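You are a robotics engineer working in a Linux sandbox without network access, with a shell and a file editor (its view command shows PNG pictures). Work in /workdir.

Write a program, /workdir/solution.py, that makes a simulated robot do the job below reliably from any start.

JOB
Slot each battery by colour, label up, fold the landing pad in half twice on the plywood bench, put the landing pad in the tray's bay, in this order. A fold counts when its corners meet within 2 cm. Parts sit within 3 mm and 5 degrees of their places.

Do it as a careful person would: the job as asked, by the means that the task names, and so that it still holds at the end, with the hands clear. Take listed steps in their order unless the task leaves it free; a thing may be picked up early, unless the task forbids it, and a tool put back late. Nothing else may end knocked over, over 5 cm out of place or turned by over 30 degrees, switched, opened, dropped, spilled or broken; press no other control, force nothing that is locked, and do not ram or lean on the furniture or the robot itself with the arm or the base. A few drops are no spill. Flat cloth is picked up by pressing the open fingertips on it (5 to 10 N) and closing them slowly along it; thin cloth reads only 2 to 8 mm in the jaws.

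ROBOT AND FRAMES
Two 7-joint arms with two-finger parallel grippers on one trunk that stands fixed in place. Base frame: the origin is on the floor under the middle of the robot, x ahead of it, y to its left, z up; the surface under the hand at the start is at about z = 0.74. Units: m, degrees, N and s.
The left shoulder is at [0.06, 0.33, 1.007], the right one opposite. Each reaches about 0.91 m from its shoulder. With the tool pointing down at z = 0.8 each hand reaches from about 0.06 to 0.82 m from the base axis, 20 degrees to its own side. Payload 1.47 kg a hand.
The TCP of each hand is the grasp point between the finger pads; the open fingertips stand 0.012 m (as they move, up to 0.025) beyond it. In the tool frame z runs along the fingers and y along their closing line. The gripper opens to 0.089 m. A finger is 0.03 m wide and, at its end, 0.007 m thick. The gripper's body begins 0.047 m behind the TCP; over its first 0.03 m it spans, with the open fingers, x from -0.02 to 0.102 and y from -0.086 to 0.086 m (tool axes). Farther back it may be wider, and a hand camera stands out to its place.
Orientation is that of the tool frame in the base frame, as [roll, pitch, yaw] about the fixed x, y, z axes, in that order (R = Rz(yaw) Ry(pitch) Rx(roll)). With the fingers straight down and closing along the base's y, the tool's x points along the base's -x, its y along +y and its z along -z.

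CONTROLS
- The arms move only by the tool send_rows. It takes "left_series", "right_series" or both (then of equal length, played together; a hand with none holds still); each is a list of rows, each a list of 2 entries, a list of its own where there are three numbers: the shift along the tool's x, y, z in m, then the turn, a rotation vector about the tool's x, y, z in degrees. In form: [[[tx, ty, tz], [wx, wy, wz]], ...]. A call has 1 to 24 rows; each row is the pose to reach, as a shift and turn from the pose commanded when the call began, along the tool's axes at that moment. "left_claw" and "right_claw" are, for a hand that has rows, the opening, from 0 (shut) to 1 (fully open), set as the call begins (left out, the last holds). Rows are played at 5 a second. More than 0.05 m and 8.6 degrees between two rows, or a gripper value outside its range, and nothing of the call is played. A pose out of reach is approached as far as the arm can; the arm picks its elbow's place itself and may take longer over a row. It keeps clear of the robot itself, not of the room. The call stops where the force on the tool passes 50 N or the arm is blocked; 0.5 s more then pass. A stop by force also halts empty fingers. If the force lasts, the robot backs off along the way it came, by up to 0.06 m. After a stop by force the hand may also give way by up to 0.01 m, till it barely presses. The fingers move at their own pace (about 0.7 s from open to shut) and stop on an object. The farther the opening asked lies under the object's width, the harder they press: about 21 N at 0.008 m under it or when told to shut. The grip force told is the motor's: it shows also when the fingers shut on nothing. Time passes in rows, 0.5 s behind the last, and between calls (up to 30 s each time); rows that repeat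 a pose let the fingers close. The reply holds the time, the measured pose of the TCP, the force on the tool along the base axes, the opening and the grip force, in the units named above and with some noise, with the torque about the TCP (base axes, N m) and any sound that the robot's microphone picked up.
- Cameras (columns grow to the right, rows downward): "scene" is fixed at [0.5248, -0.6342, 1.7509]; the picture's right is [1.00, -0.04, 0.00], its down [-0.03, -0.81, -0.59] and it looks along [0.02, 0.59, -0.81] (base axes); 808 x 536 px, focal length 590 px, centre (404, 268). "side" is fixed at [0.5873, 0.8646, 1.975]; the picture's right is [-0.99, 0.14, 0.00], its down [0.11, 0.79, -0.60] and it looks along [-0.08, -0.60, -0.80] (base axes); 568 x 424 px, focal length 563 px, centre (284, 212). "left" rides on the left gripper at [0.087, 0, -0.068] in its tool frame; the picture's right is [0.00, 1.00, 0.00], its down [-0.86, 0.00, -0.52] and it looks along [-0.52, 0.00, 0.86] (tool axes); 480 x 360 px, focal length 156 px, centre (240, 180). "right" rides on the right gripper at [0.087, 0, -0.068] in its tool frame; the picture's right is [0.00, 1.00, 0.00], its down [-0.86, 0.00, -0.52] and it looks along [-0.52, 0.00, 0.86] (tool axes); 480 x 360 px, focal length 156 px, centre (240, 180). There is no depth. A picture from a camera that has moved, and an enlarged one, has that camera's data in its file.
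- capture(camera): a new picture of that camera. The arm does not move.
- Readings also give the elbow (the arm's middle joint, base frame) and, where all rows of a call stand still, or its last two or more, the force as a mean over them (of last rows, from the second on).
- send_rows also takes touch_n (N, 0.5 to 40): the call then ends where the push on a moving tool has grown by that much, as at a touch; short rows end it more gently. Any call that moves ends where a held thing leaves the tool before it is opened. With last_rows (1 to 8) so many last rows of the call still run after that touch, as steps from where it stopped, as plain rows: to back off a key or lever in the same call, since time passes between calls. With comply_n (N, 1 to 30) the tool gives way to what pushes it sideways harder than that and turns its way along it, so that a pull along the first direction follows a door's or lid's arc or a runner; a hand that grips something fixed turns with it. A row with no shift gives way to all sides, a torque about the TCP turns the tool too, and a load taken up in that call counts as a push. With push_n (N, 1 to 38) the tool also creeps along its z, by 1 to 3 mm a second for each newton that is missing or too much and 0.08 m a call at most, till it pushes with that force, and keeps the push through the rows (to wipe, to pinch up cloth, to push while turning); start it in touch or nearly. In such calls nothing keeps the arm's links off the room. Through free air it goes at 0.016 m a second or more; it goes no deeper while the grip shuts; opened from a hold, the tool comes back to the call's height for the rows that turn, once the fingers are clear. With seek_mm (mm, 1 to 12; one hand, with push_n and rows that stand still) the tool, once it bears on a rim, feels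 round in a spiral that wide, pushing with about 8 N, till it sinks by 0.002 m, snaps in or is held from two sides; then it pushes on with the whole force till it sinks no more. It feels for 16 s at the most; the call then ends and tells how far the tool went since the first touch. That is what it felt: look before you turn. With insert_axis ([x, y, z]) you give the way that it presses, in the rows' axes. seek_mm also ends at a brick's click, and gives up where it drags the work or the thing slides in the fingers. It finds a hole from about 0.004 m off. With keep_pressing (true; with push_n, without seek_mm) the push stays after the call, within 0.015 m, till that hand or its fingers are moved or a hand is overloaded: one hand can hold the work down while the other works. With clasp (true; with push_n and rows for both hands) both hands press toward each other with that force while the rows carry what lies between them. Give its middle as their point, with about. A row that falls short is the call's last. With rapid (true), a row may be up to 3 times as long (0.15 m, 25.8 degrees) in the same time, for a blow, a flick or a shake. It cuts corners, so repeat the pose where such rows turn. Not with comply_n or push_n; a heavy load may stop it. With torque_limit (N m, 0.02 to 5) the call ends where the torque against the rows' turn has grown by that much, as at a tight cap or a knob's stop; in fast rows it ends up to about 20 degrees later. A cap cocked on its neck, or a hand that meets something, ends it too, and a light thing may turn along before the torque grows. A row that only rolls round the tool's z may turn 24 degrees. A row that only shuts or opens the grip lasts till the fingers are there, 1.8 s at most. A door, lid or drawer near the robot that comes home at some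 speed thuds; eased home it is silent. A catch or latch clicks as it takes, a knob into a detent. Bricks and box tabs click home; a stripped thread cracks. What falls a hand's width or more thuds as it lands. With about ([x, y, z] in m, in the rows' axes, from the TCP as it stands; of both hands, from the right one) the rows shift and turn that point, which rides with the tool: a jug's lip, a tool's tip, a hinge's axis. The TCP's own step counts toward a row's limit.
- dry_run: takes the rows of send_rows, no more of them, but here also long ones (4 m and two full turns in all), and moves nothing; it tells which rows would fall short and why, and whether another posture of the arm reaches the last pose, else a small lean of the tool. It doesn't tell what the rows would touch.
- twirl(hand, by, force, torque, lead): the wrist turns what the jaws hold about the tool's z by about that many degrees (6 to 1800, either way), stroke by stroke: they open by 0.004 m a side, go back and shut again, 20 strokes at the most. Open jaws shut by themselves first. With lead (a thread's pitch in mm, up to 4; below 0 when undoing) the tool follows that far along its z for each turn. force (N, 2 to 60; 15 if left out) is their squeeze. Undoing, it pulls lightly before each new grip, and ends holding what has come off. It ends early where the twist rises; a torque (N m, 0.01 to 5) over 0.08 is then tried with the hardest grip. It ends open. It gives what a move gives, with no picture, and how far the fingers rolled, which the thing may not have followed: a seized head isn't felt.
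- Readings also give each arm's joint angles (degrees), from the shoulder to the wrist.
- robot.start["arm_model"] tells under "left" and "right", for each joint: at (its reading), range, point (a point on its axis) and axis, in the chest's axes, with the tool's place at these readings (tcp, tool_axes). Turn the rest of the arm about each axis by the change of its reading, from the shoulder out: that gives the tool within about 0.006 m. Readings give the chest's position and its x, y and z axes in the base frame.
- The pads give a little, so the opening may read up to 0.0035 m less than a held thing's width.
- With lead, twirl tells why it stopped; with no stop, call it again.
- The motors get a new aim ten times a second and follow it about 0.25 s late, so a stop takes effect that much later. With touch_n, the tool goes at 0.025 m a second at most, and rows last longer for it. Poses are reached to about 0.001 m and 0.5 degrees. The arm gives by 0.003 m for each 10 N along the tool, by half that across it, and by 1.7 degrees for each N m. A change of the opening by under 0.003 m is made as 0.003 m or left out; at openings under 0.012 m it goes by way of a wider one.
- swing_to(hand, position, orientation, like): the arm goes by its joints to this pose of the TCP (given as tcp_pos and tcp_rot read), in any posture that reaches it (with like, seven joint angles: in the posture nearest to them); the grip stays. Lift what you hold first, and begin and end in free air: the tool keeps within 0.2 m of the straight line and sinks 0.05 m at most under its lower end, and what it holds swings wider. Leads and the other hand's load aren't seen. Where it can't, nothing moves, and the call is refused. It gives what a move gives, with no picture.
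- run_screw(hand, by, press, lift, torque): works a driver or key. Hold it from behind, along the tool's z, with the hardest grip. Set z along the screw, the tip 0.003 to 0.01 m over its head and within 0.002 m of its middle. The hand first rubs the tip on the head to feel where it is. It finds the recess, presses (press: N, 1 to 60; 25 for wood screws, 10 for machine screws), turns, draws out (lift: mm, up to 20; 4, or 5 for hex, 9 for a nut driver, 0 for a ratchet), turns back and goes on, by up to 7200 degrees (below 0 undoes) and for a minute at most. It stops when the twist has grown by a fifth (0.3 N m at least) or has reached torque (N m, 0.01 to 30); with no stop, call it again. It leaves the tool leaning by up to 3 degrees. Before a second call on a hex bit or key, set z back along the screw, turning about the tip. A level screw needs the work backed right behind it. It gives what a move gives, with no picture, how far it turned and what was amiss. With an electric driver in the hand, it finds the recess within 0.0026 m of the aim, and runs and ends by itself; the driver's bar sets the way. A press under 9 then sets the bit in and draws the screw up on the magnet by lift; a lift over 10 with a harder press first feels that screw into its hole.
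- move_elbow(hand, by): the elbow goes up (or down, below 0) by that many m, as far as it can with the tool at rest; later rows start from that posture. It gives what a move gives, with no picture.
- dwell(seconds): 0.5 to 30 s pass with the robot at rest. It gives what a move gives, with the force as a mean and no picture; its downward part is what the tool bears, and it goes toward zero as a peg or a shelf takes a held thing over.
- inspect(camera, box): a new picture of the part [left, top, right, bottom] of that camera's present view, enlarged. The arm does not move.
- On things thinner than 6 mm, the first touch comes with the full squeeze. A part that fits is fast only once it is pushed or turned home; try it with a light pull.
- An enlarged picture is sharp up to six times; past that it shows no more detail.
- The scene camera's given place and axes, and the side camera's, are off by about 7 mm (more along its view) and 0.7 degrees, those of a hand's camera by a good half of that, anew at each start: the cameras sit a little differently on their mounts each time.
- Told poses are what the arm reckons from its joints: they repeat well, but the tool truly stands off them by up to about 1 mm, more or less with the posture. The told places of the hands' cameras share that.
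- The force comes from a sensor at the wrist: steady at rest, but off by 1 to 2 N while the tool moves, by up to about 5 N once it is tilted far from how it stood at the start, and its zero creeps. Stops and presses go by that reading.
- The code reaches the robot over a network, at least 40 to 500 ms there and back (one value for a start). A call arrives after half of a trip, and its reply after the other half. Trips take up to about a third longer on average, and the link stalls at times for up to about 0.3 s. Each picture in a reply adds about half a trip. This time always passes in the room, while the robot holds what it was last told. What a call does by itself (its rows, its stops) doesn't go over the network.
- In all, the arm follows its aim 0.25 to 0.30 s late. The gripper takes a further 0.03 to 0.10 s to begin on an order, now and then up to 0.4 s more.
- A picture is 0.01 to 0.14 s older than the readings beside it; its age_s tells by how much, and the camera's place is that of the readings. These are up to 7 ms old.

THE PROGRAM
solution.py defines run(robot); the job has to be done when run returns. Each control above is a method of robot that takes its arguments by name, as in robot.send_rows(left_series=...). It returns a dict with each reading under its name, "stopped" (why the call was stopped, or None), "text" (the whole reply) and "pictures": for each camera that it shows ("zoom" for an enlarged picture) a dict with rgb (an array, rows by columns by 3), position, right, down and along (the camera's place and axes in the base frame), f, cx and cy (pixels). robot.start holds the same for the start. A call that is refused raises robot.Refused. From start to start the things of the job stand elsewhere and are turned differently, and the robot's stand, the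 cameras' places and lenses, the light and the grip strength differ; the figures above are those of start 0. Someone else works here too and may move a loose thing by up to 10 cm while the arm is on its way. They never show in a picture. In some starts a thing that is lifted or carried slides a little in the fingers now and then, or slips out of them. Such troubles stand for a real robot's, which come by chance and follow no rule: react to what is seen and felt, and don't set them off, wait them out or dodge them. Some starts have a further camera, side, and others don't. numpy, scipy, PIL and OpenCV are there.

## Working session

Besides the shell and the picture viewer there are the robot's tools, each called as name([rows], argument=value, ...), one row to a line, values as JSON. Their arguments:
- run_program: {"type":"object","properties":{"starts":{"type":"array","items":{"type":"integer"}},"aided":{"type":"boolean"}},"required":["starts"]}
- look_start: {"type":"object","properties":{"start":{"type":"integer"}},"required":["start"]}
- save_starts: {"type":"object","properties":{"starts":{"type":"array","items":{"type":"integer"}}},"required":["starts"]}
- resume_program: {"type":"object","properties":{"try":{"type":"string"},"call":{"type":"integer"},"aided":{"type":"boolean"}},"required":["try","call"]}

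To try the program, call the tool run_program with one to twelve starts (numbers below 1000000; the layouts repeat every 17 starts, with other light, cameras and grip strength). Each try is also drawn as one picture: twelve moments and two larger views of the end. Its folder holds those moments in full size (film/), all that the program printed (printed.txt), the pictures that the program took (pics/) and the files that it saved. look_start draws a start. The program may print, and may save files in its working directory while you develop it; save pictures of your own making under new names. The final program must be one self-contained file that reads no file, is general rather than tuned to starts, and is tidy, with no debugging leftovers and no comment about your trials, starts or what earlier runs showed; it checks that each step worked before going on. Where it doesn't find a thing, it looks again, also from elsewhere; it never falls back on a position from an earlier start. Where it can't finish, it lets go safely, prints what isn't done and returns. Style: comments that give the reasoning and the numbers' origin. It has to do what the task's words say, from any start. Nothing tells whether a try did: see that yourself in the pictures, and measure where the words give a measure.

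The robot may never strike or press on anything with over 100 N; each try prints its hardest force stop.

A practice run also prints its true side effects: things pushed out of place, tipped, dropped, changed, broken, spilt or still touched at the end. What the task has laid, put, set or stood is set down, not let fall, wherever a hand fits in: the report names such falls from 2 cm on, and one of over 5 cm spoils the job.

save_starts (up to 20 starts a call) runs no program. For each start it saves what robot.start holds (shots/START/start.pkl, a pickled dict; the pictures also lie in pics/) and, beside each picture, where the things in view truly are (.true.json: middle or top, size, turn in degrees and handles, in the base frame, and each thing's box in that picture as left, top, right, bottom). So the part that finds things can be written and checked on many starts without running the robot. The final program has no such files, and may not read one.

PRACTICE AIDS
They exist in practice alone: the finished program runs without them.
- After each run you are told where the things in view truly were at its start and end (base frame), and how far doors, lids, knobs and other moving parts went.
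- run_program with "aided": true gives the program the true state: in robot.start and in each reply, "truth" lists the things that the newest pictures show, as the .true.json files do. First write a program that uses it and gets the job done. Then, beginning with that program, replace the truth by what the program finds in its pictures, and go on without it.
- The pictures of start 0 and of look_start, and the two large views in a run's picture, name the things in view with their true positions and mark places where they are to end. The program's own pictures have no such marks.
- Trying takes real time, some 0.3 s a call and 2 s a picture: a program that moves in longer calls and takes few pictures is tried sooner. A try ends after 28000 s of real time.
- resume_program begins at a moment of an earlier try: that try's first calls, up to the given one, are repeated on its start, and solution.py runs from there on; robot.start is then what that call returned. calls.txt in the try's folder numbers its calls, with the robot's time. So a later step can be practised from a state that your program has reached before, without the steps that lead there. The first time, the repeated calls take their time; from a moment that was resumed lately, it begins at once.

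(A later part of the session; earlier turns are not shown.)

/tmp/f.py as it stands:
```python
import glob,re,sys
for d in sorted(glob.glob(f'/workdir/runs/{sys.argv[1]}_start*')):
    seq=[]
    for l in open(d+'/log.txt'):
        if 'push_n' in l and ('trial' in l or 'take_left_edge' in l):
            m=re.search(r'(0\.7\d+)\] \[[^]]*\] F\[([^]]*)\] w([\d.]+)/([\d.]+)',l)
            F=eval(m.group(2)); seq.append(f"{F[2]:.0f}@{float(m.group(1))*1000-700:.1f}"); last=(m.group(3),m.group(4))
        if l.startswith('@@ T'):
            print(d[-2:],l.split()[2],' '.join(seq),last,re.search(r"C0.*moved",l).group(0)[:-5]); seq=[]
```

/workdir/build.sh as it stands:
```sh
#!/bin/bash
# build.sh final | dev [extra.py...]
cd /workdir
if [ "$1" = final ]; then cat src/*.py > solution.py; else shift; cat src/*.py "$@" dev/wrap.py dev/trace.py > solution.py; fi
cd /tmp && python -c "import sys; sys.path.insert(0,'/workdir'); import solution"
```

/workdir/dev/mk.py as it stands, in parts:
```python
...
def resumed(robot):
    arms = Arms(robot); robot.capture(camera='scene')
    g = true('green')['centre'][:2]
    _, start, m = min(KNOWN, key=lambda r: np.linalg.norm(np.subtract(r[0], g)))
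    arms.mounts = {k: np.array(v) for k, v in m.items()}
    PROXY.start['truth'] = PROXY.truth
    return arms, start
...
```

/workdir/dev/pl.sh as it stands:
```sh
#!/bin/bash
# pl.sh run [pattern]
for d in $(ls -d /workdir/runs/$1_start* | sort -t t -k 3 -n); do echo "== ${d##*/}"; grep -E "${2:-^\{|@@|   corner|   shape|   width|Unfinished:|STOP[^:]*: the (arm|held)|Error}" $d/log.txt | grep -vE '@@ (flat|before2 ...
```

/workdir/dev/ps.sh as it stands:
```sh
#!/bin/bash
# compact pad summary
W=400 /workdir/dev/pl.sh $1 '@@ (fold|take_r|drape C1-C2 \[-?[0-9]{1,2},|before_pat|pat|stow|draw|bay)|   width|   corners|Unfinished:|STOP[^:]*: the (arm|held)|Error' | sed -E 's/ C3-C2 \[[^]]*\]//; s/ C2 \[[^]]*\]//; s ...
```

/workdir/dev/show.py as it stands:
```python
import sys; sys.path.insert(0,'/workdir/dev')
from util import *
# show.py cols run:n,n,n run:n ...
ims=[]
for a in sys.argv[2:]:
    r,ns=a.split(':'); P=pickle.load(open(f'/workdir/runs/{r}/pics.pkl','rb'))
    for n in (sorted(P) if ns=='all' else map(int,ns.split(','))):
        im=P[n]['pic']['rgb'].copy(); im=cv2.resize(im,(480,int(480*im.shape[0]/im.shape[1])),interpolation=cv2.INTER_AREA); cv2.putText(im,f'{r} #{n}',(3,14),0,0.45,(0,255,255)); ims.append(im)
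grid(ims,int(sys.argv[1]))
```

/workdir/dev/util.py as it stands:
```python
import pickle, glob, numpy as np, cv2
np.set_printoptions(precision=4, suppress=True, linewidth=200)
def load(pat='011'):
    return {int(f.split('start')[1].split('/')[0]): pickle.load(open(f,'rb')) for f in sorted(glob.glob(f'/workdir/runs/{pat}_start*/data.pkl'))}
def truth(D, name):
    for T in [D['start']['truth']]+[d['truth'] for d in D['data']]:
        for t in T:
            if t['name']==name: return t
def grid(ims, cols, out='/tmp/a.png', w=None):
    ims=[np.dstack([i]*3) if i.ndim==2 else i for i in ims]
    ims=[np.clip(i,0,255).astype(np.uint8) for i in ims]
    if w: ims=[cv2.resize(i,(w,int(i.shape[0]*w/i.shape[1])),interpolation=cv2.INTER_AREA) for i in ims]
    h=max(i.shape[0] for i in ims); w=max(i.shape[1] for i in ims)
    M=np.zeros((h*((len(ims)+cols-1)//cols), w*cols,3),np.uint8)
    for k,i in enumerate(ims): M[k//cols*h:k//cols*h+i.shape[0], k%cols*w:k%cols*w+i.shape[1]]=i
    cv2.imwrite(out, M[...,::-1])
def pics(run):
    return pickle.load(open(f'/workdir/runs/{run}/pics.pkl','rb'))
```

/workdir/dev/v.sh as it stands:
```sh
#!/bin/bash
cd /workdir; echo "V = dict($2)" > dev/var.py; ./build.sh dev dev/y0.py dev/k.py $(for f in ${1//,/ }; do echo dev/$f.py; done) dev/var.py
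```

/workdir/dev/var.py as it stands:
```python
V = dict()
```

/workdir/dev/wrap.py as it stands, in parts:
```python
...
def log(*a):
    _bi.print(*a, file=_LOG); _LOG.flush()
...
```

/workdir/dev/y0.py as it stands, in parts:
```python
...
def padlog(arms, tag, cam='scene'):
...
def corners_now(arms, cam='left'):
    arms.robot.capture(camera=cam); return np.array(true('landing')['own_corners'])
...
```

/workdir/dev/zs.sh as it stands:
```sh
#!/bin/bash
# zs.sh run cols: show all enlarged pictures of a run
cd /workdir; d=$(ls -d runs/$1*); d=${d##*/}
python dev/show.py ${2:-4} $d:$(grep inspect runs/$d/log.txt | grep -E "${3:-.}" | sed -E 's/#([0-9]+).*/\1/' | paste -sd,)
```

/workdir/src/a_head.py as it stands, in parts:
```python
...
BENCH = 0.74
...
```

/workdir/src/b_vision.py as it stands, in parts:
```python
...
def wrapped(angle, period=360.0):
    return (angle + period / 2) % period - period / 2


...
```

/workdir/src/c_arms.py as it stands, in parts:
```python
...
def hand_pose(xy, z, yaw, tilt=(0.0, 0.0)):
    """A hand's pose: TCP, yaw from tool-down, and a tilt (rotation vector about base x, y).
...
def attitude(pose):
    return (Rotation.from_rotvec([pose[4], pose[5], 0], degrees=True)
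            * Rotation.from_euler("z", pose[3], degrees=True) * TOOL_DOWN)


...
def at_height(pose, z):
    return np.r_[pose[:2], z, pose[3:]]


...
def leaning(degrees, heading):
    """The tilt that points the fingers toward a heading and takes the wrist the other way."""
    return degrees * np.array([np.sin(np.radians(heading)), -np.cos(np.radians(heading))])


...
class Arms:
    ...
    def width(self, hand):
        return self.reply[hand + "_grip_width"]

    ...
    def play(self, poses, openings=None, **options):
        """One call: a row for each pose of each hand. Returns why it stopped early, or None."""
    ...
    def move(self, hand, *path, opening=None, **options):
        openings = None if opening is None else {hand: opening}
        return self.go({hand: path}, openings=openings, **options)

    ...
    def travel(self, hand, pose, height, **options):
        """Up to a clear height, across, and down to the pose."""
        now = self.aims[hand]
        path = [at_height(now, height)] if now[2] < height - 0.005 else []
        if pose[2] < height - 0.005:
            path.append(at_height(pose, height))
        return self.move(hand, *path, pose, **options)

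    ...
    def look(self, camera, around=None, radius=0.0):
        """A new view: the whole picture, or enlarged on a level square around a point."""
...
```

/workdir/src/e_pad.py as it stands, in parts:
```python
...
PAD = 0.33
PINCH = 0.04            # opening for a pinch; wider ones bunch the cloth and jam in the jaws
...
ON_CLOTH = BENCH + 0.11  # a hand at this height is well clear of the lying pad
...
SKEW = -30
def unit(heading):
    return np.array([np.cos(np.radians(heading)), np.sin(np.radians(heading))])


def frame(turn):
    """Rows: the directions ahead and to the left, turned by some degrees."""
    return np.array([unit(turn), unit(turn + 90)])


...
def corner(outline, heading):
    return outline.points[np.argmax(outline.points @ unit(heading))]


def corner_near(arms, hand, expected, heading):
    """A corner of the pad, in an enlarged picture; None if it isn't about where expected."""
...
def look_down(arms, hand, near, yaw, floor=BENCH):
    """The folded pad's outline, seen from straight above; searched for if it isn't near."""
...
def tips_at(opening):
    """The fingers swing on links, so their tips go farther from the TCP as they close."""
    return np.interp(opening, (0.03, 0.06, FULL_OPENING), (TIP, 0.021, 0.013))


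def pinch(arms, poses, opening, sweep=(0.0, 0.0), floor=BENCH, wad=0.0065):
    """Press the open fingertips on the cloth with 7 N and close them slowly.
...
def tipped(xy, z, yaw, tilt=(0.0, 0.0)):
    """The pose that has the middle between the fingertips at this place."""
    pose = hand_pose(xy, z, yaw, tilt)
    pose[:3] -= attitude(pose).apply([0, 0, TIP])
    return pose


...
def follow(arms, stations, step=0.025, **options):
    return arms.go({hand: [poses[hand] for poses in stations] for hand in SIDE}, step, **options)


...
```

run_program(starts=[18,21,22,23,26,27,31,33], aided=true)

```text
start 18: the program ran to its end; ended at 113 s after 79 calls; force stops 0; side effects: none; picture: runs/064_start18/film.png
truly, at the start (base frame, m): green flight pack middle [0.621, -0.187, 0.756], turned -103.0 degrees; pink flight pack middle [0.532, -0.118, 0.756], turned -58.0 degrees; white flight pack middle [0.527, -0.215, 0.756], turned -88.0 degrees; blue flight pack middle [0.633, -0.062, 0.756], turned -109.0 degrees; landing pad middle [0.607, 0.151, 0.741], its own corners [[0.469, 0.335, 0.741], [0.428, 0.01, 0.741], [0.757, -0.026, 0.741], [0.668, 0.167, 0.741]], 88% lying open; plywood bench top [0.625, -0.325, 0.74], turned -90.0 degrees; tray's bay top [0.714, -0.45, 0.744], turned -90.0 degrees; grey field tray middle [0.67, -0.45, 0.758], turned -90.0 degrees
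truly, at the end (base frame, m): green flight pack middle [0.621, -0.187, 0.756], turned -103.0 degrees; pink flight pack middle [0.532, -0.118, 0.756], turned -58.0 degrees; white flight pack middle [0.527, -0.215, 0.756], turned -88.0 degrees; blue flight pack middle [0.633, -0.062, 0.756], turned -109.0 degrees; landing pad middle [0.403, 0.008, 0.744], its own corners [[0.298, -0.018, 0.741], [0.303, -0.006, 0.755], [0.305, -0.015, 0.742], [0.305, -0.031, 0.742]], 26% lying open; plywood bench top [0.625, -0.325, 0.74], turned -90.0 degrees; tray's bay top [0.714, -0.45, 0.744], turned -90.0 degrees; grey field tray middle [0.67, -0.45, 0.758], turned -90.0 degrees

start 21: the program ran to its end; ended at 128 s after 86 calls; force stops 0; side effects: none; picture: runs/064_start21/film.png
truly, at the start (base frame, m): green flight pack middle [0.646, -0.225, 0.756], turned -112.0 degrees; pink flight pack middle [0.568, -0.121, 0.756], turned -112.0 degrees; white flight pack middle [0.572, -0.218, 0.756], turned -120.0 degrees; blue flight pack middle [0.651, -0.054, 0.756], turned -75.0 degrees; landing pad middle [0.671, 0.148, 0.741], its own corners [[0.517, 0.318, 0.741], [0.507, -0.009, 0.741], [0.837, -0.014, 0.741], [0.73, 0.169, 0.741]], 88% lying open; plywood bench top [0.625, -0.325, 0.74], turned -90.0 degrees; tray's bay top [0.714, -0.45, 0.744], turned -90.0 degrees; grey field tray middle [0.67, -0.45, 0.758], turned -90.0 degrees
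truly, at the end (base frame, m): green flight pack middle [0.646, -0.225, 0.756], turned -112.0 degrees; pink flight pack middle [0.568, -0.121, 0.756], turned -112.0 degrees; white flight pack middle [0.572, -0.218, 0.756], turned -120.0 degrees; blue flight pack middle [0.651, -0.054, 0.756], turned -75.0 degrees; landing pad middle [0.344, 0.007, 0.755], its own corners [[0.261, -0.059, 0.741], [0.266, -0.032, 0.743], [0.265, -0.03, 0.741], [0.253, -0.07, 0.741]], 20% lying open; plywood bench top [0.625, -0.325, 0.74], turned -90.0 degrees; tray's bay top [0.714, -0.45, 0.744], turned -90.0 degrees; grey field tray middle [0.67, -0.45, 0.758], turned -90.0 degrees

start 22: the program ran to its end; ended at 142 s after 86 calls; force stops 0; side effects: none; picture: runs/064_start22/film.png
truly, at the start (base frame, m): green flight pack middle [0.632, -0.166, 0.756], turned -82.0 degrees; pink flight pack middle [0.542, -0.04, 0.756], turned -106.0 degrees; white flight pack middle [0.557, -0.144, 0.756], turned -87.0 degrees; blue flight pack middle [0.64, -0.029, 0.756], turned -72.0 degrees; landing pad middle [0.617, 0.171, 0.741], its own corners [[0.452, 0.332, 0.741], [0.462, 0.005, 0.741], [0.792, 0.02, 0.741], [0.674, 0.196, 0.741]], 89% lying open; plywood bench top [0.625, -0.275, 0.74], turned -90.0 degrees; tray's bay top [0.714, -0.4, 0.744], turned -90.0 degrees; grey field tray middle [0.67, -0.4, 0.758], turned -90.0 degrees
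truly, at the end (base frame, m): green flight pack middle [0.632, -0.166, 0.756], turned -82.0 degrees; pink flight pack middle [0.542, -0.04, 0.756], turned -106.0 degrees; white flight pack middle [0.557, -0.144, 0.756], turned -87.0 degrees; blue flight pack middle [0.64, -0.029, 0.756], turned -72.0 degrees; landing pad middle [0.381, -0.005, 0.745], its own corners [[0.28, -0.033, 0.741], [0.274, -0.017, 0.749], [0.273, -0.023, 0.741], [0.273, -0.028, 0.741]], 27% lying open; plywood bench top [0.625, -0.275, 0.74], turned -90.0 degrees; tray's bay top [0.714, -0.4, 0.744], turned -90.0 degrees; grey field tray middle [0.67, -0.4, 0.758], turned -90.0 degrees

start 23: the program ran to its end; ended at 119 s after 79 calls; force stops 0; side effects: none; picture: runs/064_start23/film.png
truly, at the start (base frame, m): green flight pack middle [0.635, -0.203, 0.756], turned -100.0 degrees; pink flight pack middle [0.571, -0.061, 0.756], turned -113.0 degrees; white flight pack middle [0.563, -0.204, 0.756], turned -72.0 degrees; blue flight pack middle [0.666, -0.069, 0.756], turned -88.0 degrees; landing pad middle [0.719, 0.181, 0.741], its own corners [[0.604, 0.38, 0.741], [0.525, 0.063, 0.741], [0.847, -0.012, 0.741], [0.782, 0.19, 0.741]], 89% lying open; plywood bench top [0.625, -0.325, 0.74], turned -90.0 degrees; tray's bay top [0.714, -0.45, 0.744], turned -90.0 degrees; grey field tray middle [0.67, -0.45, 0.758], turned -90.0 degrees
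truly, at the end (base frame, m): green flight pack middle [0.635, -0.203, 0.756], turned -100.0 degrees; pink flight pack middle [0.571, -0.061, 0.756], turned -113.0 degrees; white flight pack middle [0.563, -0.204, 0.756], turned -72.0 degrees; blue flight pack middle [0.666, -0.069, 0.756], turned -88.0 degrees; landing pad middle [0.391, -0.012, 0.749], its own corners [[0.294, -0.063, 0.741], [0.294, -0.028, 0.752], [0.293, -0.036, 0.742], [0.273, -0.045, 0.741]], 25% lying open; plywood bench top [0.625, -0.325, 0.74], turned -90.0 degrees; tray's bay top [0.714, -0.45, 0.744], turned -90.0 degrees; grey field tray middle [0.67, -0.45, 0.758], turned -90.0 degrees

start 26: the program ran to its end; ended at 173 s after 106 calls; force stops 0; side effects: none; picture: runs/064_start26/film.png
truly, at the start (base frame, m): green flight pack middle [0.628, -0.166, 0.756], turned -98.0 degrees; pink flight pack middle [0.574, -0.06, 0.756], turned -69.0 degrees; white flight pack middle [0.532, -0.152, 0.756], turned -82.0 degrees; blue flight pack middle [0.639, -0.023, 0.756], turned -81.0 degrees; landing pad middle [0.697, 0.206, 0.741], its own corners [[0.58, 0.405, 0.741], [0.503, 0.086, 0.741], [0.825, 0.014, 0.741], [0.759, 0.216, 0.741]], 88% lying open; plywood bench top [0.625, -0.275, 0.74], turned -90.0 degrees; tray's bay top [0.714, -0.4, 0.744], turned -90.0 degrees; grey field tray middle [0.67, -0.4, 0.758], turned -90.0 degrees
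truly, at the end (base frame, m): green flight pack middle [0.628, -0.166, 0.756], turned -98.0 degrees; pink flight pack middle [0.574, -0.06, 0.756], turned -69.0 degrees; white flight pack middle [0.532, -0.152, 0.756], turned -82.0 degrees; blue flight pack middle [0.639, -0.023, 0.756], turned -81.0 degrees; landing pad middle [0.375, 0.002, 0.746], its own corners [[0.269, -0.041, 0.744], [0.273, -0.016, 0.74], [0.267, -0.022, 0.744], [0.325, -0.005, 0.74]], 26% lying open; plywood bench top [0.625, -0.275, 0.74], turned -90.0 degrees; tray's bay top [0.714, -0.4, 0.744], turned -90.0 degrees; grey field tray middle [0.67, -0.4, 0.758], turned -90.0 degrees

start 27: the program ran to its end; ended at 112 s after 79 calls; force stops 0; side effects: none; picture: runs/064_start27/film.png
truly, at the start (base frame, m): green flight pack middle [0.656, -0.137, 0.756], turned -112.0 degrees; pink flight pack middle [0.53, -0.078, 0.756], turned -102.0 degrees; white flight pack middle [0.553, -0.178, 0.756], turned -111.0 degrees; blue flight pack middle [0.66, -0.048, 0.756], turned -76.0 degrees; landing pad middle [0.682, 0.2, 0.741], its own corners [[0.487, 0.322, 0.741], [0.566, 0.004, 0.741], [0.885, 0.089, 0.741], [0.733, 0.237, 0.741]], 89% lying open; plywood bench top [0.625, -0.275, 0.74], turned -90.0 degrees; tray's bay top [0.714, -0.4, 0.744], turned -90.0 degrees; grey field tray middle [0.67, -0.4, 0.758], turned -90.0 degrees
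truly, at the end (base frame, m): green flight pack middle [0.656, -0.137, 0.756], turned -112.0 degrees; pink flight pack middle [0.53, -0.078, 0.756], turned -102.0 degrees; white flight pack middle [0.553, -0.178, 0.756], turned -111.0 degrees; blue flight pack middle [0.66, -0.048, 0.756], turned -76.0 degrees; landing pad middle [0.398, -0.001, 0.745], its own corners [[0.301, -0.042, 0.742], [0.294, -0.026, 0.754], [0.291, -0.032, 0.742], [0.288, -0.034, 0.741]], 26% lying open; plywood bench top [0.625, -0.275, 0.74], turned -90.0 degrees; tray's bay top [0.714, -0.4, 0.744], turned -90.0 degrees; grey field tray middle [0.67, -0.4, 0.758], turned -90.0 degrees

start 31: the program ran to its end; ended at 127 s after 86 calls; force stops 0; side effects: none; picture: runs/064_start31/film.png
truly, at the start (base frame, m): green flight pack middle [0.667, -0.139, 0.756], turned -65.0 degrees; pink flight pack middle [0.577, -0.002, 0.756], turned -84.0 degrees; white flight pack middle [0.567, -0.124, 0.756], turned -118.0 degrees; blue flight pack middle [0.652, -0.018, 0.756], turned -95.0 degrees; landing pad middle [0.6, 0.225, 0.741], its own corners [[0.468, 0.414, 0.741], [0.416, 0.091, 0.741], [0.743, 0.043, 0.741], [0.661, 0.239, 0.741]], 88% lying open; plywood bench top [0.625, -0.275, 0.74], turned -90.0 degrees; tray's bay top [0.714, -0.4, 0.744], turned -90.0 degrees; grey field tray middle [0.67, -0.4, 0.758], turned -90.0 degrees
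truly, at the end (base frame, m): green flight pack middle [0.667, -0.139, 0.756], turned -65.0 degrees; pink flight pack middle [0.577, -0.002, 0.756], turned -84.0 degrees; white flight pack middle [0.567, -0.124, 0.756], turned -118.0 degrees; blue flight pack middle [0.652, -0.018, 0.756], turned -95.0 degrees; landing pad middle [0.341, 0.015, 0.749], its own corners [[0.24, -0.032, 0.741], [0.248, -0.02, 0.745], [0.245, -0.016, 0.742], [0.237, -0.044, 0.741]], 23% lying open; plywood bench top [0.625, -0.275, 0.74], turned -90.0 degrees; tray's bay top [0.714, -0.4, 0.744], turned -90.0 degrees; grey field tray middle [0.67, -0.4, 0.758], turned -90.0 degrees

start 33: the program ran to its end; ended at 93 s after 66 calls; force stops 0; side effects: landing pad is still touched; picture: runs/064_start33/film.png
truly, at the start (base frame, m): green flight pack middle [0.624, -0.235, 0.756], turned -59.0 degrees; pink flight pack middle [0.532, -0.066, 0.756], turned -104.0 degrees; white flight pack middle [0.52, -0.178, 0.756], turned -109.0 degrees; blue flight pack middle [0.669, -0.097, 0.756], turned -101.0 degrees; landing pad middle [0.601, 0.171, 0.741], its own corners [[0.435, 0.331, 0.741], [0.447, 0.003, 0.741], [0.777, 0.021, 0.741], [0.658, 0.197, 0.741]], 88% lying open; plywood bench top [0.625, -0.325, 0.74], turned -90.0 degrees; tray's bay top [0.714, -0.45, 0.744], turned -90.0 degrees; grey field tray middle [0.67, -0.45, 0.758], turned -90.0 degrees
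truly, at the end (base frame, m): green flight pack middle [0.624, -0.235, 0.756], turned -59.0 degrees; pink flight pack middle [0.532, -0.066, 0.756], turned -104.0 degrees; white flight pack middle [0.52, -0.178, 0.756], turned -109.0 degrees; blue flight pack middle [0.669, -0.097, 0.756], turned -101.0 degrees; landing pad middle [0.427, 0.043, 0.749], its own corners [[0.434, 0.221, 0.747], [0.301, -0.033, 0.81], [0.3, -0.07, 0.741], [0.433, 0.226, 0.741]], 46% lying open; plywood bench top [0.625, -0.325, 0.74], turned -90.0 degrees; tray's bay top [0.714, -0.45, 0.744], turned -90.0 degrees; grey field tray middle [0.67, -0.45, 0.758], turned -90.0 degrees

    raise Unfinished("I can't get hold of both layers of the landing pad")
<run_path>.Unfinished: I can't get hold of both layers of the landing pad
```

```bash
cd /workdir && dev/ps.sh 064
```

```text
064_start18 | w .32 .2 | hem 328 -29.3 | F1 R [3,5,1] L [8,-2,3] | w .4 .72 | T R [-8,6,21] L [8,-2,4] | drape R [-7,5,20] L [-13,8,2] | F2 C1 [-6,7,13] C0 [-5,-6,-1] C3 [8,-14,0] MAX 28 top 0.763 
064_start21 | w .39 .43 | hem 330 -28.8 | F1 R [2,7,1] L [10,-2,5] | w .39 0.014 | T R [2,-1,3] L [11,-2,5] | drape R [1,0,3] L [5,11,0] | F2 C1 [2,-1,2] C0 [11,-27,0] C3 [10,-41,0] MAX 42 top 0.816 
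064_start22 | w .24 .24 | hem 332 -29.2 | F1 R [1,8,1] L [8,0,6] | w .48 0.0136 | T R [-5,1,23] L [9,-1,6] | drape R [-5,-1,22] L [9,-2,0] | F2 C1 [-2,6,8] C0 [11,-5,0] C3 [2,-4,0] MAX 19 top 0.771 
064_start23 | w .48 .48 | hem 328 -29.0 | F1 R [2,7,1] L [10,-1,4] | w .27 .71 | T R [2,1,10] L [10,-2,5] | drape R [2,1,11] L [28,-3,0] | F2 C1 [-3,7,10] C0 [14,-23,-1] C3 [-13,-18,-1] MAX 37 top 0.773 
064_start26 | w .4 .28 | hem 331 -24.9 | w .4 .4 | hem 328 -32.3 | F1 R [-4,7,0] L [-8,1,-13] | w .48 .44 | T R [7,0,-8] L [-9,2,-13] | drape R [7,0,-8] L [-38,-51,2] | F2 C1 [2,8,-4] C0 [11,-15,0] C3 [42,44,-4] MAX 67 top 0.769 
064_start27 | w .24 .37 | hem 330 -28.8 | F1 R [2,7,1] L [3,-5,5] | w .27 .37 | T R [1,0,12] L [3,-5,6] | drape R [1,0,13] L [19,-1,3] | F2 C1 [0,7,12] C0 [14,-4,0] C3 [-2,-3,-1] MAX 21 top 0.764 
064_start31 | w .28 .2 | hem 330 -29.4 | F1 R [3,6,1] L [9,-3,7] | w .48 0.014 | T R [4,0,3] L [6,-5,8] | drape R [4,0,4] L [-1,12,0] | F2 C1 [5,-2,3] C0 [4,-16,-1] C3 [7,-28,-1] MAX 29 top 0.781 
064_start33 | w .53 .32 | hem 331 -26.9 | F1 R [-1,18,18] L [4,-2,5] | w 0.0136 .53 | w left_behind True 0.0136 | <run_path>.Unfinished: I cant get hold of both layers of the landing pad 
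```

```bash
cd /workdir && grep -n "fold_toward_robot C1" -B2 runs/064_start27/log.txt | cut -c1-100; cat > dev/b3.py <<'EOF'
H, INW, TW, LEAN_A, TILT, WB, UNDER, START, ZB = 0.075, 0.02, 0.015, 15, 35, 0.035, 0.022, 0.085, 0.0015
PIC = True; RT, RZ, LA = 30, 0.008, (0, 0.02)
def pic(arms, r=0.07, hand='left'):
    p = arms.pose(hand)
    if PIC: arms.look(hand, p[:3] + attitude(p).apply([0.0, 0, 0.021]), r)
def spatula(xy, z, yaw, heading, tilt, width):
    """Pose with the lower fingertip's outer edge at this place."""
    pose = hand_pose(xy, z, yaw, leaning(tilt, heading))
    down = attitude(pose).apply([0, 1, 0]); down *= -np.sign(down[2])
    pose[:3] -= attitude(pose).apply([0, 0, tips_at(width)]) + down * (width / 2 + 0.007)
    return pose
def lift_end(arms, near):
    arms.travel("right", hand_pose(near + 0.22 * unit(SKEW - 30), 0.9, SKEW - 180), ON_CLOTH)
    strip = look_down(arms, "left", near, SKEW)
    turn = SKEW + wrapped(strip.turn - SKEW, 90); x, y = frame(turn)
    hem, spine, target = corner(strip, turn + 135), corner(strip, turn + 45), corner(strip, turn - 135)
    arms.move('left', hand_pose(hem + 0.06 * y - 0.02 * x, 0.86, turn, leaning(TILT, turn - 90)), opening=WB)
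    pose = hand_pose(spine - 0.014 * x - 0.015 * y, 0.83, turn - 180, leaning(3, turn - 90))
    arms.move('right', at_height(pose, 0.86), pose, opening=PINCH)
    spine = corner_near(arms, 'right', spine, turn + 45)
    pose = hand_pose(spine - 0.014 * x - 0.015 * y, 0.79, turn - 180, leaning(3, turn - 90))
    arms.move('right', pose); pinch(arms, {'right': pose}, PINCH)
    arms.move('right', tipped(pose[:2] - INW * y - TW * x, BENCH + H, turn - 180, leaning(LEAN_A, turn + 135)), step=0.015)
    padlog(arms, 'lifted')
    return hem, target, turn
def trace(arms, hem, turn):
    x, y = frame(turn)
    pic(arms, 0.12)
    C = corners_now(arms); hem = C[3, :2]
    def at(d, under, z=ZB, w=WB): return spatula(hem + d * x - under * y, BENCH + z, turn, turn - 90, TILT, w)
    arms.move('left', at(START, -0.03, 0.03), at(START, -0.02), step=0.02); pic(arms)
    arms.move('left', at(START, UNDER), step=0.01); pic(arms)
    arms.move('left', at((START + 0.013) / 2, UNDER), step=0.008); pic(arms)
    arms.move('left', at(0.013, UNDER), step=0.008); pic(arms, 0.05); padlog(arms, 'traced')
    for w in np.r_[np.linspace(WB, 0.014, 4)[1:], 0]:
        arms.play({'left': [at(0.013, UNDER, w=max(w, 0.004))] * (3 if w == 0 else 1)}, {'left': w})
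    log('   width', arms.width('left')); pic(arms, 0.05); padlog(arms, 'shut')
    arms.move('left', tipped(hem + 0.013 * x - 0.04 * y, BENCH + H, turn), step=0.015); pic(arms); padlog(arms, 'taken')
def DEV(robot):
    globals().update(V)
    arms, start = resumed(robot)
    near = corners_now(arms)[:, :2].mean(axis=0) + PAD / 4 * unit(SKEW)
    hem, target, turn = lift_end(arms, near)
    trace(arms, hem, turn)
EOF
dev/v.sh b3 ""; sed -n 28,34p runs/064_start27/calls.txt | cut -c1-120
```

```text
36-#32 49.2  [release<fold_toward_robot<DEV] {} l: [0.44, 0.1685, 0.8487] [-179.7, 0.0, 59.3] F[0.1,
37-#33 capture {'camera': 'scene'} [padlog<DEV]
38:@@ fold_toward_robot C1-C2 [2, 7, 1] C0-C3 [3, -5, 5] C3-C2 [-5, 335, 0] C2 [270, -60, 741] pairs
28 42.3 s capture
29 44.4 s send_rows
30 45.5 s send_rows
31 47.0 s send_rows
32 49.2 s send_rows
33 49.3 s capture
34 52.6 s send_rows
```

resume_program(try="064_start27", call=32, aided=true)

```text
start 27: the program ran to its end; ended at 100 s after 46 calls; force stops 0; side effects: landing pad is still touched; picture: runs/065_start27/film.png
truly, at the start (base frame, m): green flight pack middle [0.656, -0.137, 0.756], turned -112.0 degrees; pink flight pack middle [0.53, -0.078, 0.756], turned -102.0 degrees; white flight pack middle [0.553, -0.178, 0.756], turned -111.0 degrees; blue flight pack middle [0.66, -0.048, 0.756], turned -76.0 degrees; landing pad middle [0.682, 0.2, 0.741], its own corners [[0.487, 0.322, 0.741], [0.566, 0.004, 0.741], [0.885, 0.089, 0.741], [0.733, 0.237, 0.741]], 89% lying open; plywood bench top [0.625, -0.275, 0.74], turned -90.0 degrees; tray's bay top [0.714, -0.4, 0.744], turned -90.0 degrees; grey field tray middle [0.67, -0.4, 0.758], turned -90.0 degrees
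truly, at the end (base frame, m): green flight pack middle [0.656, -0.137, 0.756], turned -112.0 degrees; pink flight pack middle [0.53, -0.078, 0.756], turned -102.0 degrees; white flight pack middle [0.553, -0.178, 0.756], turned -111.0 degrees; blue flight pack middle [0.66, -0.048, 0.756], turned -76.0 degrees; landing pad middle [0.437, 0.045, 0.76], its own corners [[0.433, 0.117, 0.762], [0.295, -0.037, 0.742], [0.289, -0.047, 0.741], [0.427, 0.118, 0.758]], 35% lying open; plywood bench top [0.625, -0.275, 0.74], turned -90.0 degrees; tray's bay top [0.714, -0.4, 0.744], turned -90.0 degrees; white lead middle [0.6, 0.585, 0.742]; white plug middle [0.698, 0.545, 0.746], turned -90.0 degrees
```

```bash
cd /workdir && dev/pl.sh 065 '@@|Error|STOP|width'; dev/zs.sh 065 3 'pic<'
```

```text
== 065_start27
   width 0.0027
@@ lifted C1-C2 [4,8,1] C0-C3 [10,0,11] C3-C2 [52,319,0] C2 [284,-50,741] pairs 9 15 open 0.42
@@ traced C1-C2 [0,12,1] C0-C3 [17,-9,2] C3-C2 [41,206,21] C2 [286,-51,741] pairs 12 19 open 0.35
   width 0.0
@@ shut C1-C2 [0,12,1] C0-C3 [7,3,3] C3-C2 [35,211,15] C2 [286,-51,741] pairs 12 9 open 0.35
@@ taken C1-C2 [0,12,1] C0-C3 [6,2,4] C3-C2 [37,212,17] C2 [289,-47,741] pairs 12 7 open 0.35
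```

View /tmp/a.png

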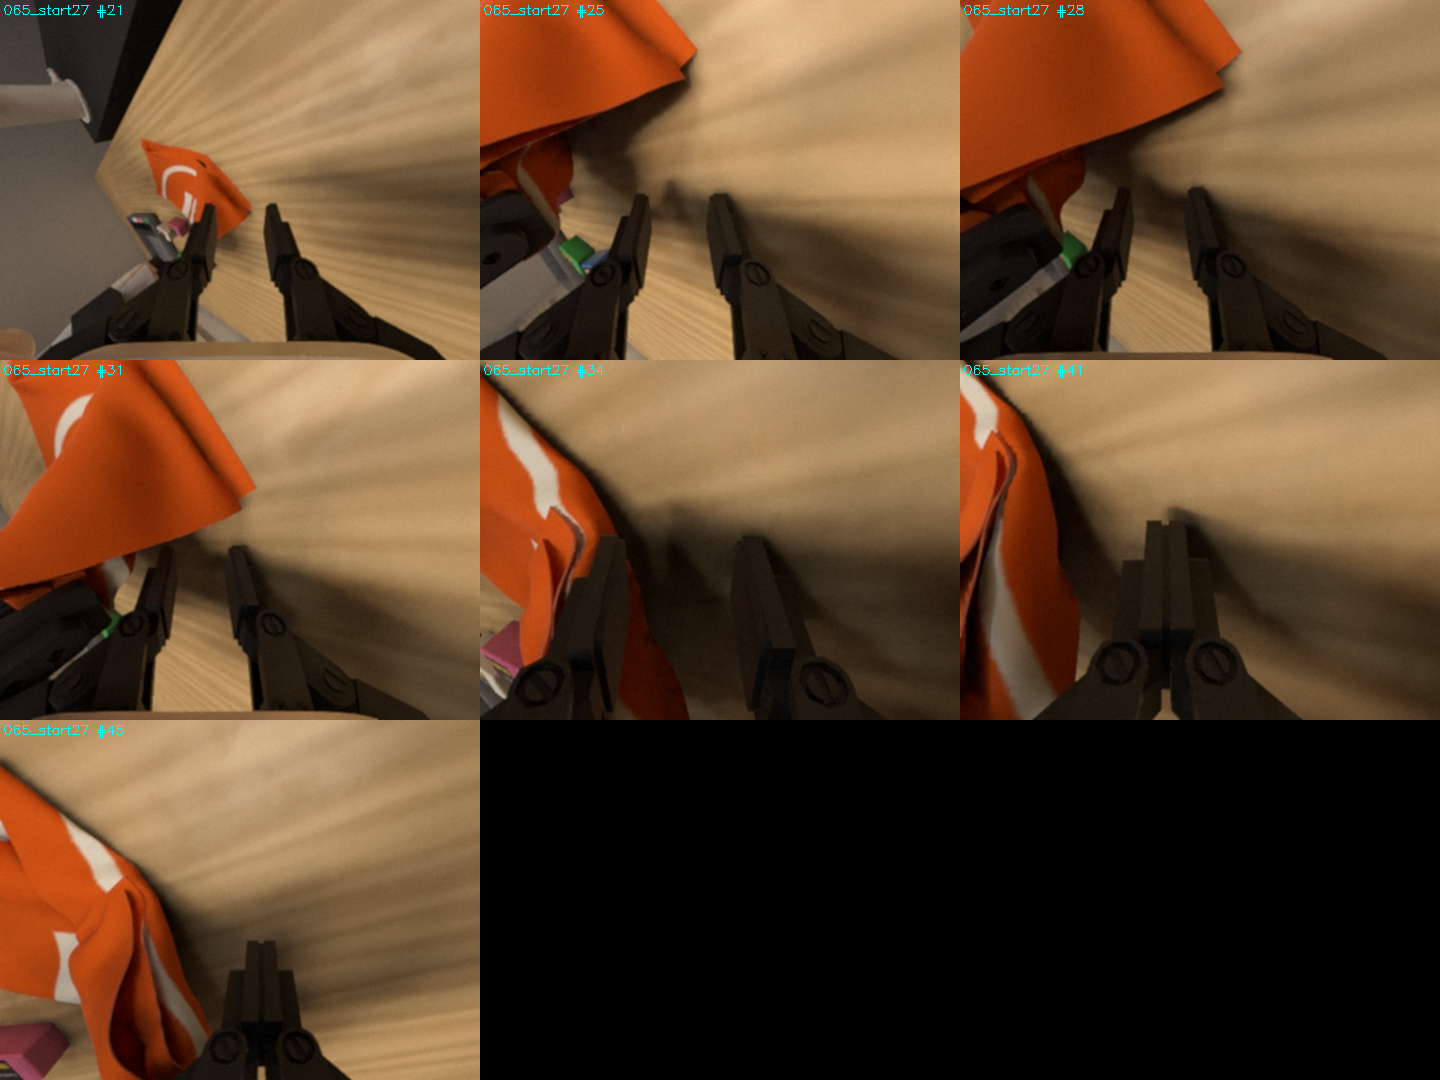

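```bash
cd /workdir && grep -vE 'capture|inspect' runs/065_start27/log.txt | cut -c1-190 | sed -n 4,30p; python dev/show.py 2 065_start27:18,22
```

```text
#7 66.1  [lift_end<DEV] {'left_claw': 0.39} l: [0.444, 0.2914, 0.8596] [-145.0, 0.0, 151.6] F[0.0, 0.0, -0.3] w0.0343/0.1  
#8 69.4  [lift_end<DEV] {'right_claw': 0.45} r: [0.5549, 0.1456, 0.8314] [177.1, 0.0, -28.7] F[0.0, 0.1, -0.1] w0.0401/0.0  
#11 71.0  [lift_end<DEV] {} r: [0.5459, 0.1439, 0.7913] [177.1, 0.0, -28.7] F[0.0, -0.1, 0.0] w0.0401/0.1  
#12 72.9  [pinch<pinch<lift_end<DEV] {'right_claw': 0.45} r: [0.5442, 0.1445, 0.7684] [177.1, 0.0, -28.7] F[-0.1, -0.1, -0.1] w0.0401/0.2  
#13 74.2  [press<pinch<pinch<lift_end<DEV] {'push_n': 7, 'right_claw': 0.45} r: [0.5457, 0.1451, 0.7643] [177.5, 0.0, -28.7] F[-1.1, -0.2, 5.3] w0.0405/0.8  
#14 75.6  [press<pinch<pinch<lift_end<DEV] {'push_n': 7, 'right_claw': 0.35} r: [0.5463, 0.1459, 0.7654] [177.5, 0.1, -28.7] F[0.2, 1.6, 5.4] w0.0309/1.1  
#15 77.0  [press<pinch<pinch<lift_end<DEV] {'push_n': 7, 'right_claw': 0.25} r: [0.5459, 0.1449, 0.7657] [177.2, 0.0, -28.7] F[-1.0, -0.1, 7.5] w0.0204/0.7  
#16 78.1  [press<pinch<pinch<lift_end<DEV] {'push_n': 7, 'right_claw': 0.16} r: [0.5462, 0.1434, 0.7656] [177.0, -0.4, -28.7] F[-1.4, -1.5, 8.0] w0.0116/3.1  
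#17 79.9  [press<pinch<pinch<lift_end<DEV] {'push_n': 7, 'right_claw': 0.0} r: [0.5468, 0.1433, 0.7665] [177.2, -0.4, -28.8] F[0.2, -1.2, 6.9] w0.0027/13.9  
   width 0.0027
#18 81.8  [lift_end<DEV] {} r: [0.5241, 0.1262, 0.8329] [-169.5, 10.7, -27.5] F[-0.3, 0.1, -0.3] w0.0027/13.6  
@@ lifted C1-C2 [4, 8, 1] C0-C3 [10, 0, 11] C3-C2 [52, 319, 0] C2 [284, -50, 741] pairs 9 15 open 0.42
#23 85.2  [trace<DEV] {} l: [0.5691, 0.1716, 0.7756] [-144.9, 0.1, 151.5] F[-0.4, 0.0, -0.1] w0.0343/0.0  
#26 87.1  [trace<DEV] {} l: [0.5573, 0.1457, 0.7741] [-143.1, -0.1, 152.5] F[10.7, 16.3, -4.8] w0.0326/0.1  
#29 89.3  [trace<DEV] {} l: [0.5287, 0.1594, 0.7744] [-143.5, -2.4, 154.1] F[34.9, 19.2, -11.7] w0.0309/0.0  
#32 91.4  [trace<DEV] {} l: [0.4676, 0.1546, 0.7745] [-148.3, 2.5, 147.2] F[-0.1, -0.2, -0.1] w0.0343/0.0  
@@ traced C1-C2 [0, 12, 1] C0-C3 [17, -9, 2] C3-C2 [41, 206, 21] C2 [286, -51, 741] pairs 12 19 open 0.35
#36 92.7  [trace<DEV] {'left_claw': 0.31} l: [0.4873, 0.1709, 0.7749] [-145.1, -0.1, 151.7] F[-0.2, -0.1, 0.1] w0.0275/0.0  
#37 94.2  [trace<DEV] {'left_claw': 0.24} l: [0.489, 0.1745, 0.7727] [-145.2, -0.1, 151.7] F[-0.2, -0.1, 0.1] w0.0204/0.1  
#38 95.6  [trace<DEV] {'left_claw': 0.16} l: [0.4903, 0.1768, 0.7707] [-145.2, -0.1, 151.7] F[0.0, -0.4, 0.0] w0.0136/0.1  
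#39 96.9  [trace<DEV] {'left_claw': 0.0} l: [0.4923, 0.1803, 0.7677] [-145.2, -0.1, 151.2] F[-0.2, -0.3, 0.1] w0.0/22.7  
   width 0.0
@@ shut C1-C2 [0, 12, 1] C0-C3 [7, 3, 3] C3-C2 [35, 211, 15] C2 [286, -51, 741] pairs 12 9 open 0.35
#43 99.1  [trace<DEV] {} l: [0.4864, 0.1808, 0.8167] [-176.2, -4.4, 156.8] F[18.7, 27.4, -16.9] w0.0/22.4  
@@ taken C1-C2 [0, 12, 1] C0-C3 [6, 2, 4] C3-C2 [37, 212, 17] C2 [289, -47, 741] pairs 12 7 open 0.35Traceback (most recent call last):
  File "/workdir/dev/show.py", line 8, in <module>
    im=P[n]['pic']['rgb'].copy(); im=cv2.resize(im,(480,int(480*im.shape[0]/im.shape[1])),interpolation=cv2.INTER_AREA); cv2.putText(im,f'{r} #{n}',(3,14),0,0.45,(0,255,255)); ims.append(im)
       ~^^^
KeyError: 18
```

```bash
cd /workdir && python - <<'EOF'
s=open('dev/b3.py').read()
s=s.replace("H, INW, TW, LEAN_A, TILT, WB, UNDER, START, ZB = 0.075, 0.02, 0.015, 15, 35, 0.035, 0.022, 0.085, 0.0015","H, INW, TW, LEAN_A, TILT, WB, UNDER, START, ZB, END = 0.065, 0.015, 0.04, 30, 35, 0.055, 0.02, 0.03, 0.0015, 0.015")
s=s.replace("leaning(LEAN_A, turn + 135)","leaning(LEAN_A, turn + 170)")
s=s.replace("    arms.move('right', tipped(pose[:2] - INW","    global A0; A0 = pose[:2]\n    arms.move('right', tipped(pose[:2] - INW")
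a=s.index("    pic(arms, 0.12)"); b=s.index("def DEV")
s=s[:a]+'''    C = corners_now(arms); hem0, hem = hem, C[3, :2]
    log('@@ dragged', (frame(turn) @ (hem - hem0) * 1000).round(), 'to A', (frame(turn) @ (arms.pose('right')[:2] - hem) * 1000).round())
    def at(d, under, z=ZB, w=WB): return spatula(hem + d * x - under * y, BENCH + z, turn, turn - 90, TILT, w)
    arms.move('left', at(START, -0.06, 0.02), at(START, -0.05), step=0.02, opening=WB); pic(arms)
    arms.move('left', at(START, UNDER), step=0.01); pic(arms)
    arms.move('left', at(END, UNDER), step=0.008); pic(arms, 0.05); padlog(arms, 'traced')
    arms.move('right', tipped(hem + 0.14 * x - 0.02 * y, BENCH + 0.03, turn - 180, leaning(10, turn + 180)), step=0.012); pic(arms, 0.05)
    arms.play({'left': [arms.aims['left']] * 3}, {'left': 0})
    log('   width', arms.width('left')); pic(arms, 0.05); padlog(arms, 'shut')
    follow(arms, [{'left': tipped(hem + END * x - 0.04 * y, BENCH + H, turn), 'right': tipped(hem + 0.145 * x - 0.04 * y, BENCH + H, turn - 180)}], 0.015); pic(arms); padlog(arms, 'taken')
'''+s[b:]
open('dev/b3.py','w').write(s)
EOF
dev/v.sh b3 ""
```

```text
(no output)
```

resume_program(try="064_start27", call=32, aided=true)

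```text
start 27: the program ran to its end; ended at 104 s after 45 calls; force stops 0; side effects: landing pad is still touched; picture: runs/066_start27/film.png
truly, at the start (base frame, m): green flight pack middle [0.656, -0.137, 0.756], turned -112.0 degrees; pink flight pack middle [0.53, -0.078, 0.756], turned -102.0 degrees; white flight pack middle [0.553, -0.178, 0.756], turned -111.0 degrees; blue flight pack middle [0.66, -0.048, 0.756], turned -76.0 degrees; landing pad middle [0.682, 0.2, 0.741], its own corners [[0.487, 0.322, 0.741], [0.566, 0.004, 0.741], [0.885, 0.089, 0.741], [0.733, 0.237, 0.741]], 89% lying open; plywood bench top [0.625, -0.275, 0.74], turned -90.0 degrees; tray's bay top [0.714, -0.4, 0.744], turned -90.0 degrees; grey field tray middle [0.67, -0.4, 0.758], turned -90.0 degrees
truly, at the end (base frame, m): green flight pack middle [0.656, -0.137, 0.756], turned -112.0 degrees; pink flight pack middle [0.53, -0.078, 0.756], turned -102.0 degrees; white flight pack middle [0.553, -0.178, 0.756], turned -111.0 degrees; blue flight pack middle [0.66, -0.048, 0.756], turned -76.0 degrees; landing pad middle [0.436, 0.053, 0.75], its own corners [[0.486, 0.208, 0.75], [0.292, -0.041, 0.742], [0.283, -0.05, 0.741], [0.471, 0.228, 0.743]], 47% lying open; plywood bench top [0.625, -0.275, 0.74], turned -90.0 degrees; tray's bay top [0.714, -0.4, 0.744], turned -90.0 degrees; white lead middle [0.6, 0.585, 0.742]; white plug middle [0.698, 0.545, 0.746], turned -90.0 degrees
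```

```bash
cd /workdir && dev/pl.sh 066 '@@|Error|STOP|width|F\[-?[0-9]{2}'; dev/zs.sh 066 3 'pic<'
```

```text
== 066_start27
   width 0.0048
@@ lifted C1-C2 [3,6,1] C0-C3 [15,3,5] C3-C2 [-10,335,0] C2 [278,-56,741] pairs 7 16 open 0.45
@@ dragged [-2. 11.] to A [112. -47.]
@@ traced C1-C2 [3,7,1] C0-C3 [25,-15,24] C3-C2 [-22,313,0] C2 [278,-57,741] pairs 8 37 open 0.44
   width 0.0
@@ shut C1-C2 [3,12,1] C0-C3 [29,-9,18] C3-C2 [-7,308,3] C2 [283,-51,741] pairs 13 35 open 0.47
@@ taken C1-C2 [3,12,1] C0-C3 [23,-10,7] C3-C2 [24,335,2] C2 [283,-50,741] pairs 13 26 open 0.47
```

View /tmp/a.png

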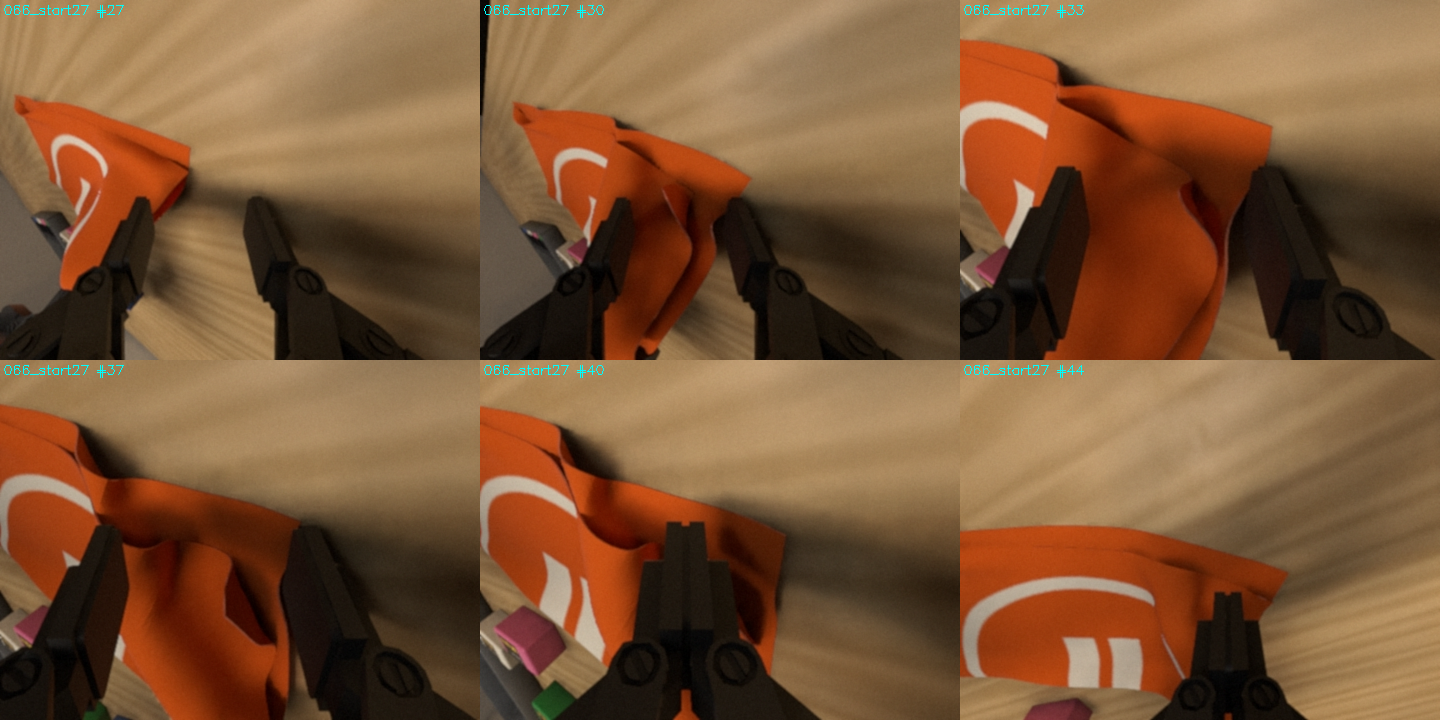

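```bash
cd /workdir && for d in 063_start21 063_start22 063_start26 064_start26 064_start33; do grep -E 'capture.*drape' runs/$d/log.txt | head -3 | cut -c1-60 | tr '\n' ' '; echo; done; python dev/show.py 4 063_start21:24,25 063_start22:24,25 064_start26:24,25 064_start33:24,25
```

```text
#26 capture {'camera': 'left'} [look<drape<fold_toward_robot #27 capture {'camera': 'right'} [look<drape<fold_toward_robo #53 capture {'camera': 'left'} [look<drape<fold_toward_robot 
#26 capture {'camera': 'left'} [look<drape<fold_toward_robot #27 capture {'camera': 'right'} [look<drape<fold_toward_robo #53 capture {'camera': 'left'} [look<drape<fold_toward_robot 
#32 capture {'camera': 'left'} [look<drape<fold_toward_robot #33 capture {'camera': 'right'} [look<drape<fold_toward_robo #59 capture {'camera': 'left'} [look<drape<fold_toward_robot 
#26 capture {'camera': 'left'} [look<drape<fold_toward_robot #27 capture {'camera': 'right'} [look<drape<fold_toward_robo #53 capture {'camera': 'left'} [look<drape<fold_toward_robot 
#26 capture {'camera': 'left'} [look<drape<fold_toward_robot #27 capture {'camera': 'right'} [look<drape<fold_toward_robo Traceback (most recent call last):
  File "/workdir/dev/show.py", line 8, in <module>
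    im=P[n]['pic']['rgb'].copy(); im=cv2.resize(im,(480,int(480*im.shape[0]/im.shape[1])),interpolation=cv2.INTER_AREA); cv2.putText(im,f'{r} #{n}',(3,14),0,0.45,(0,255,255)); ims.append(im)
       ~^^^
KeyError: 24
```

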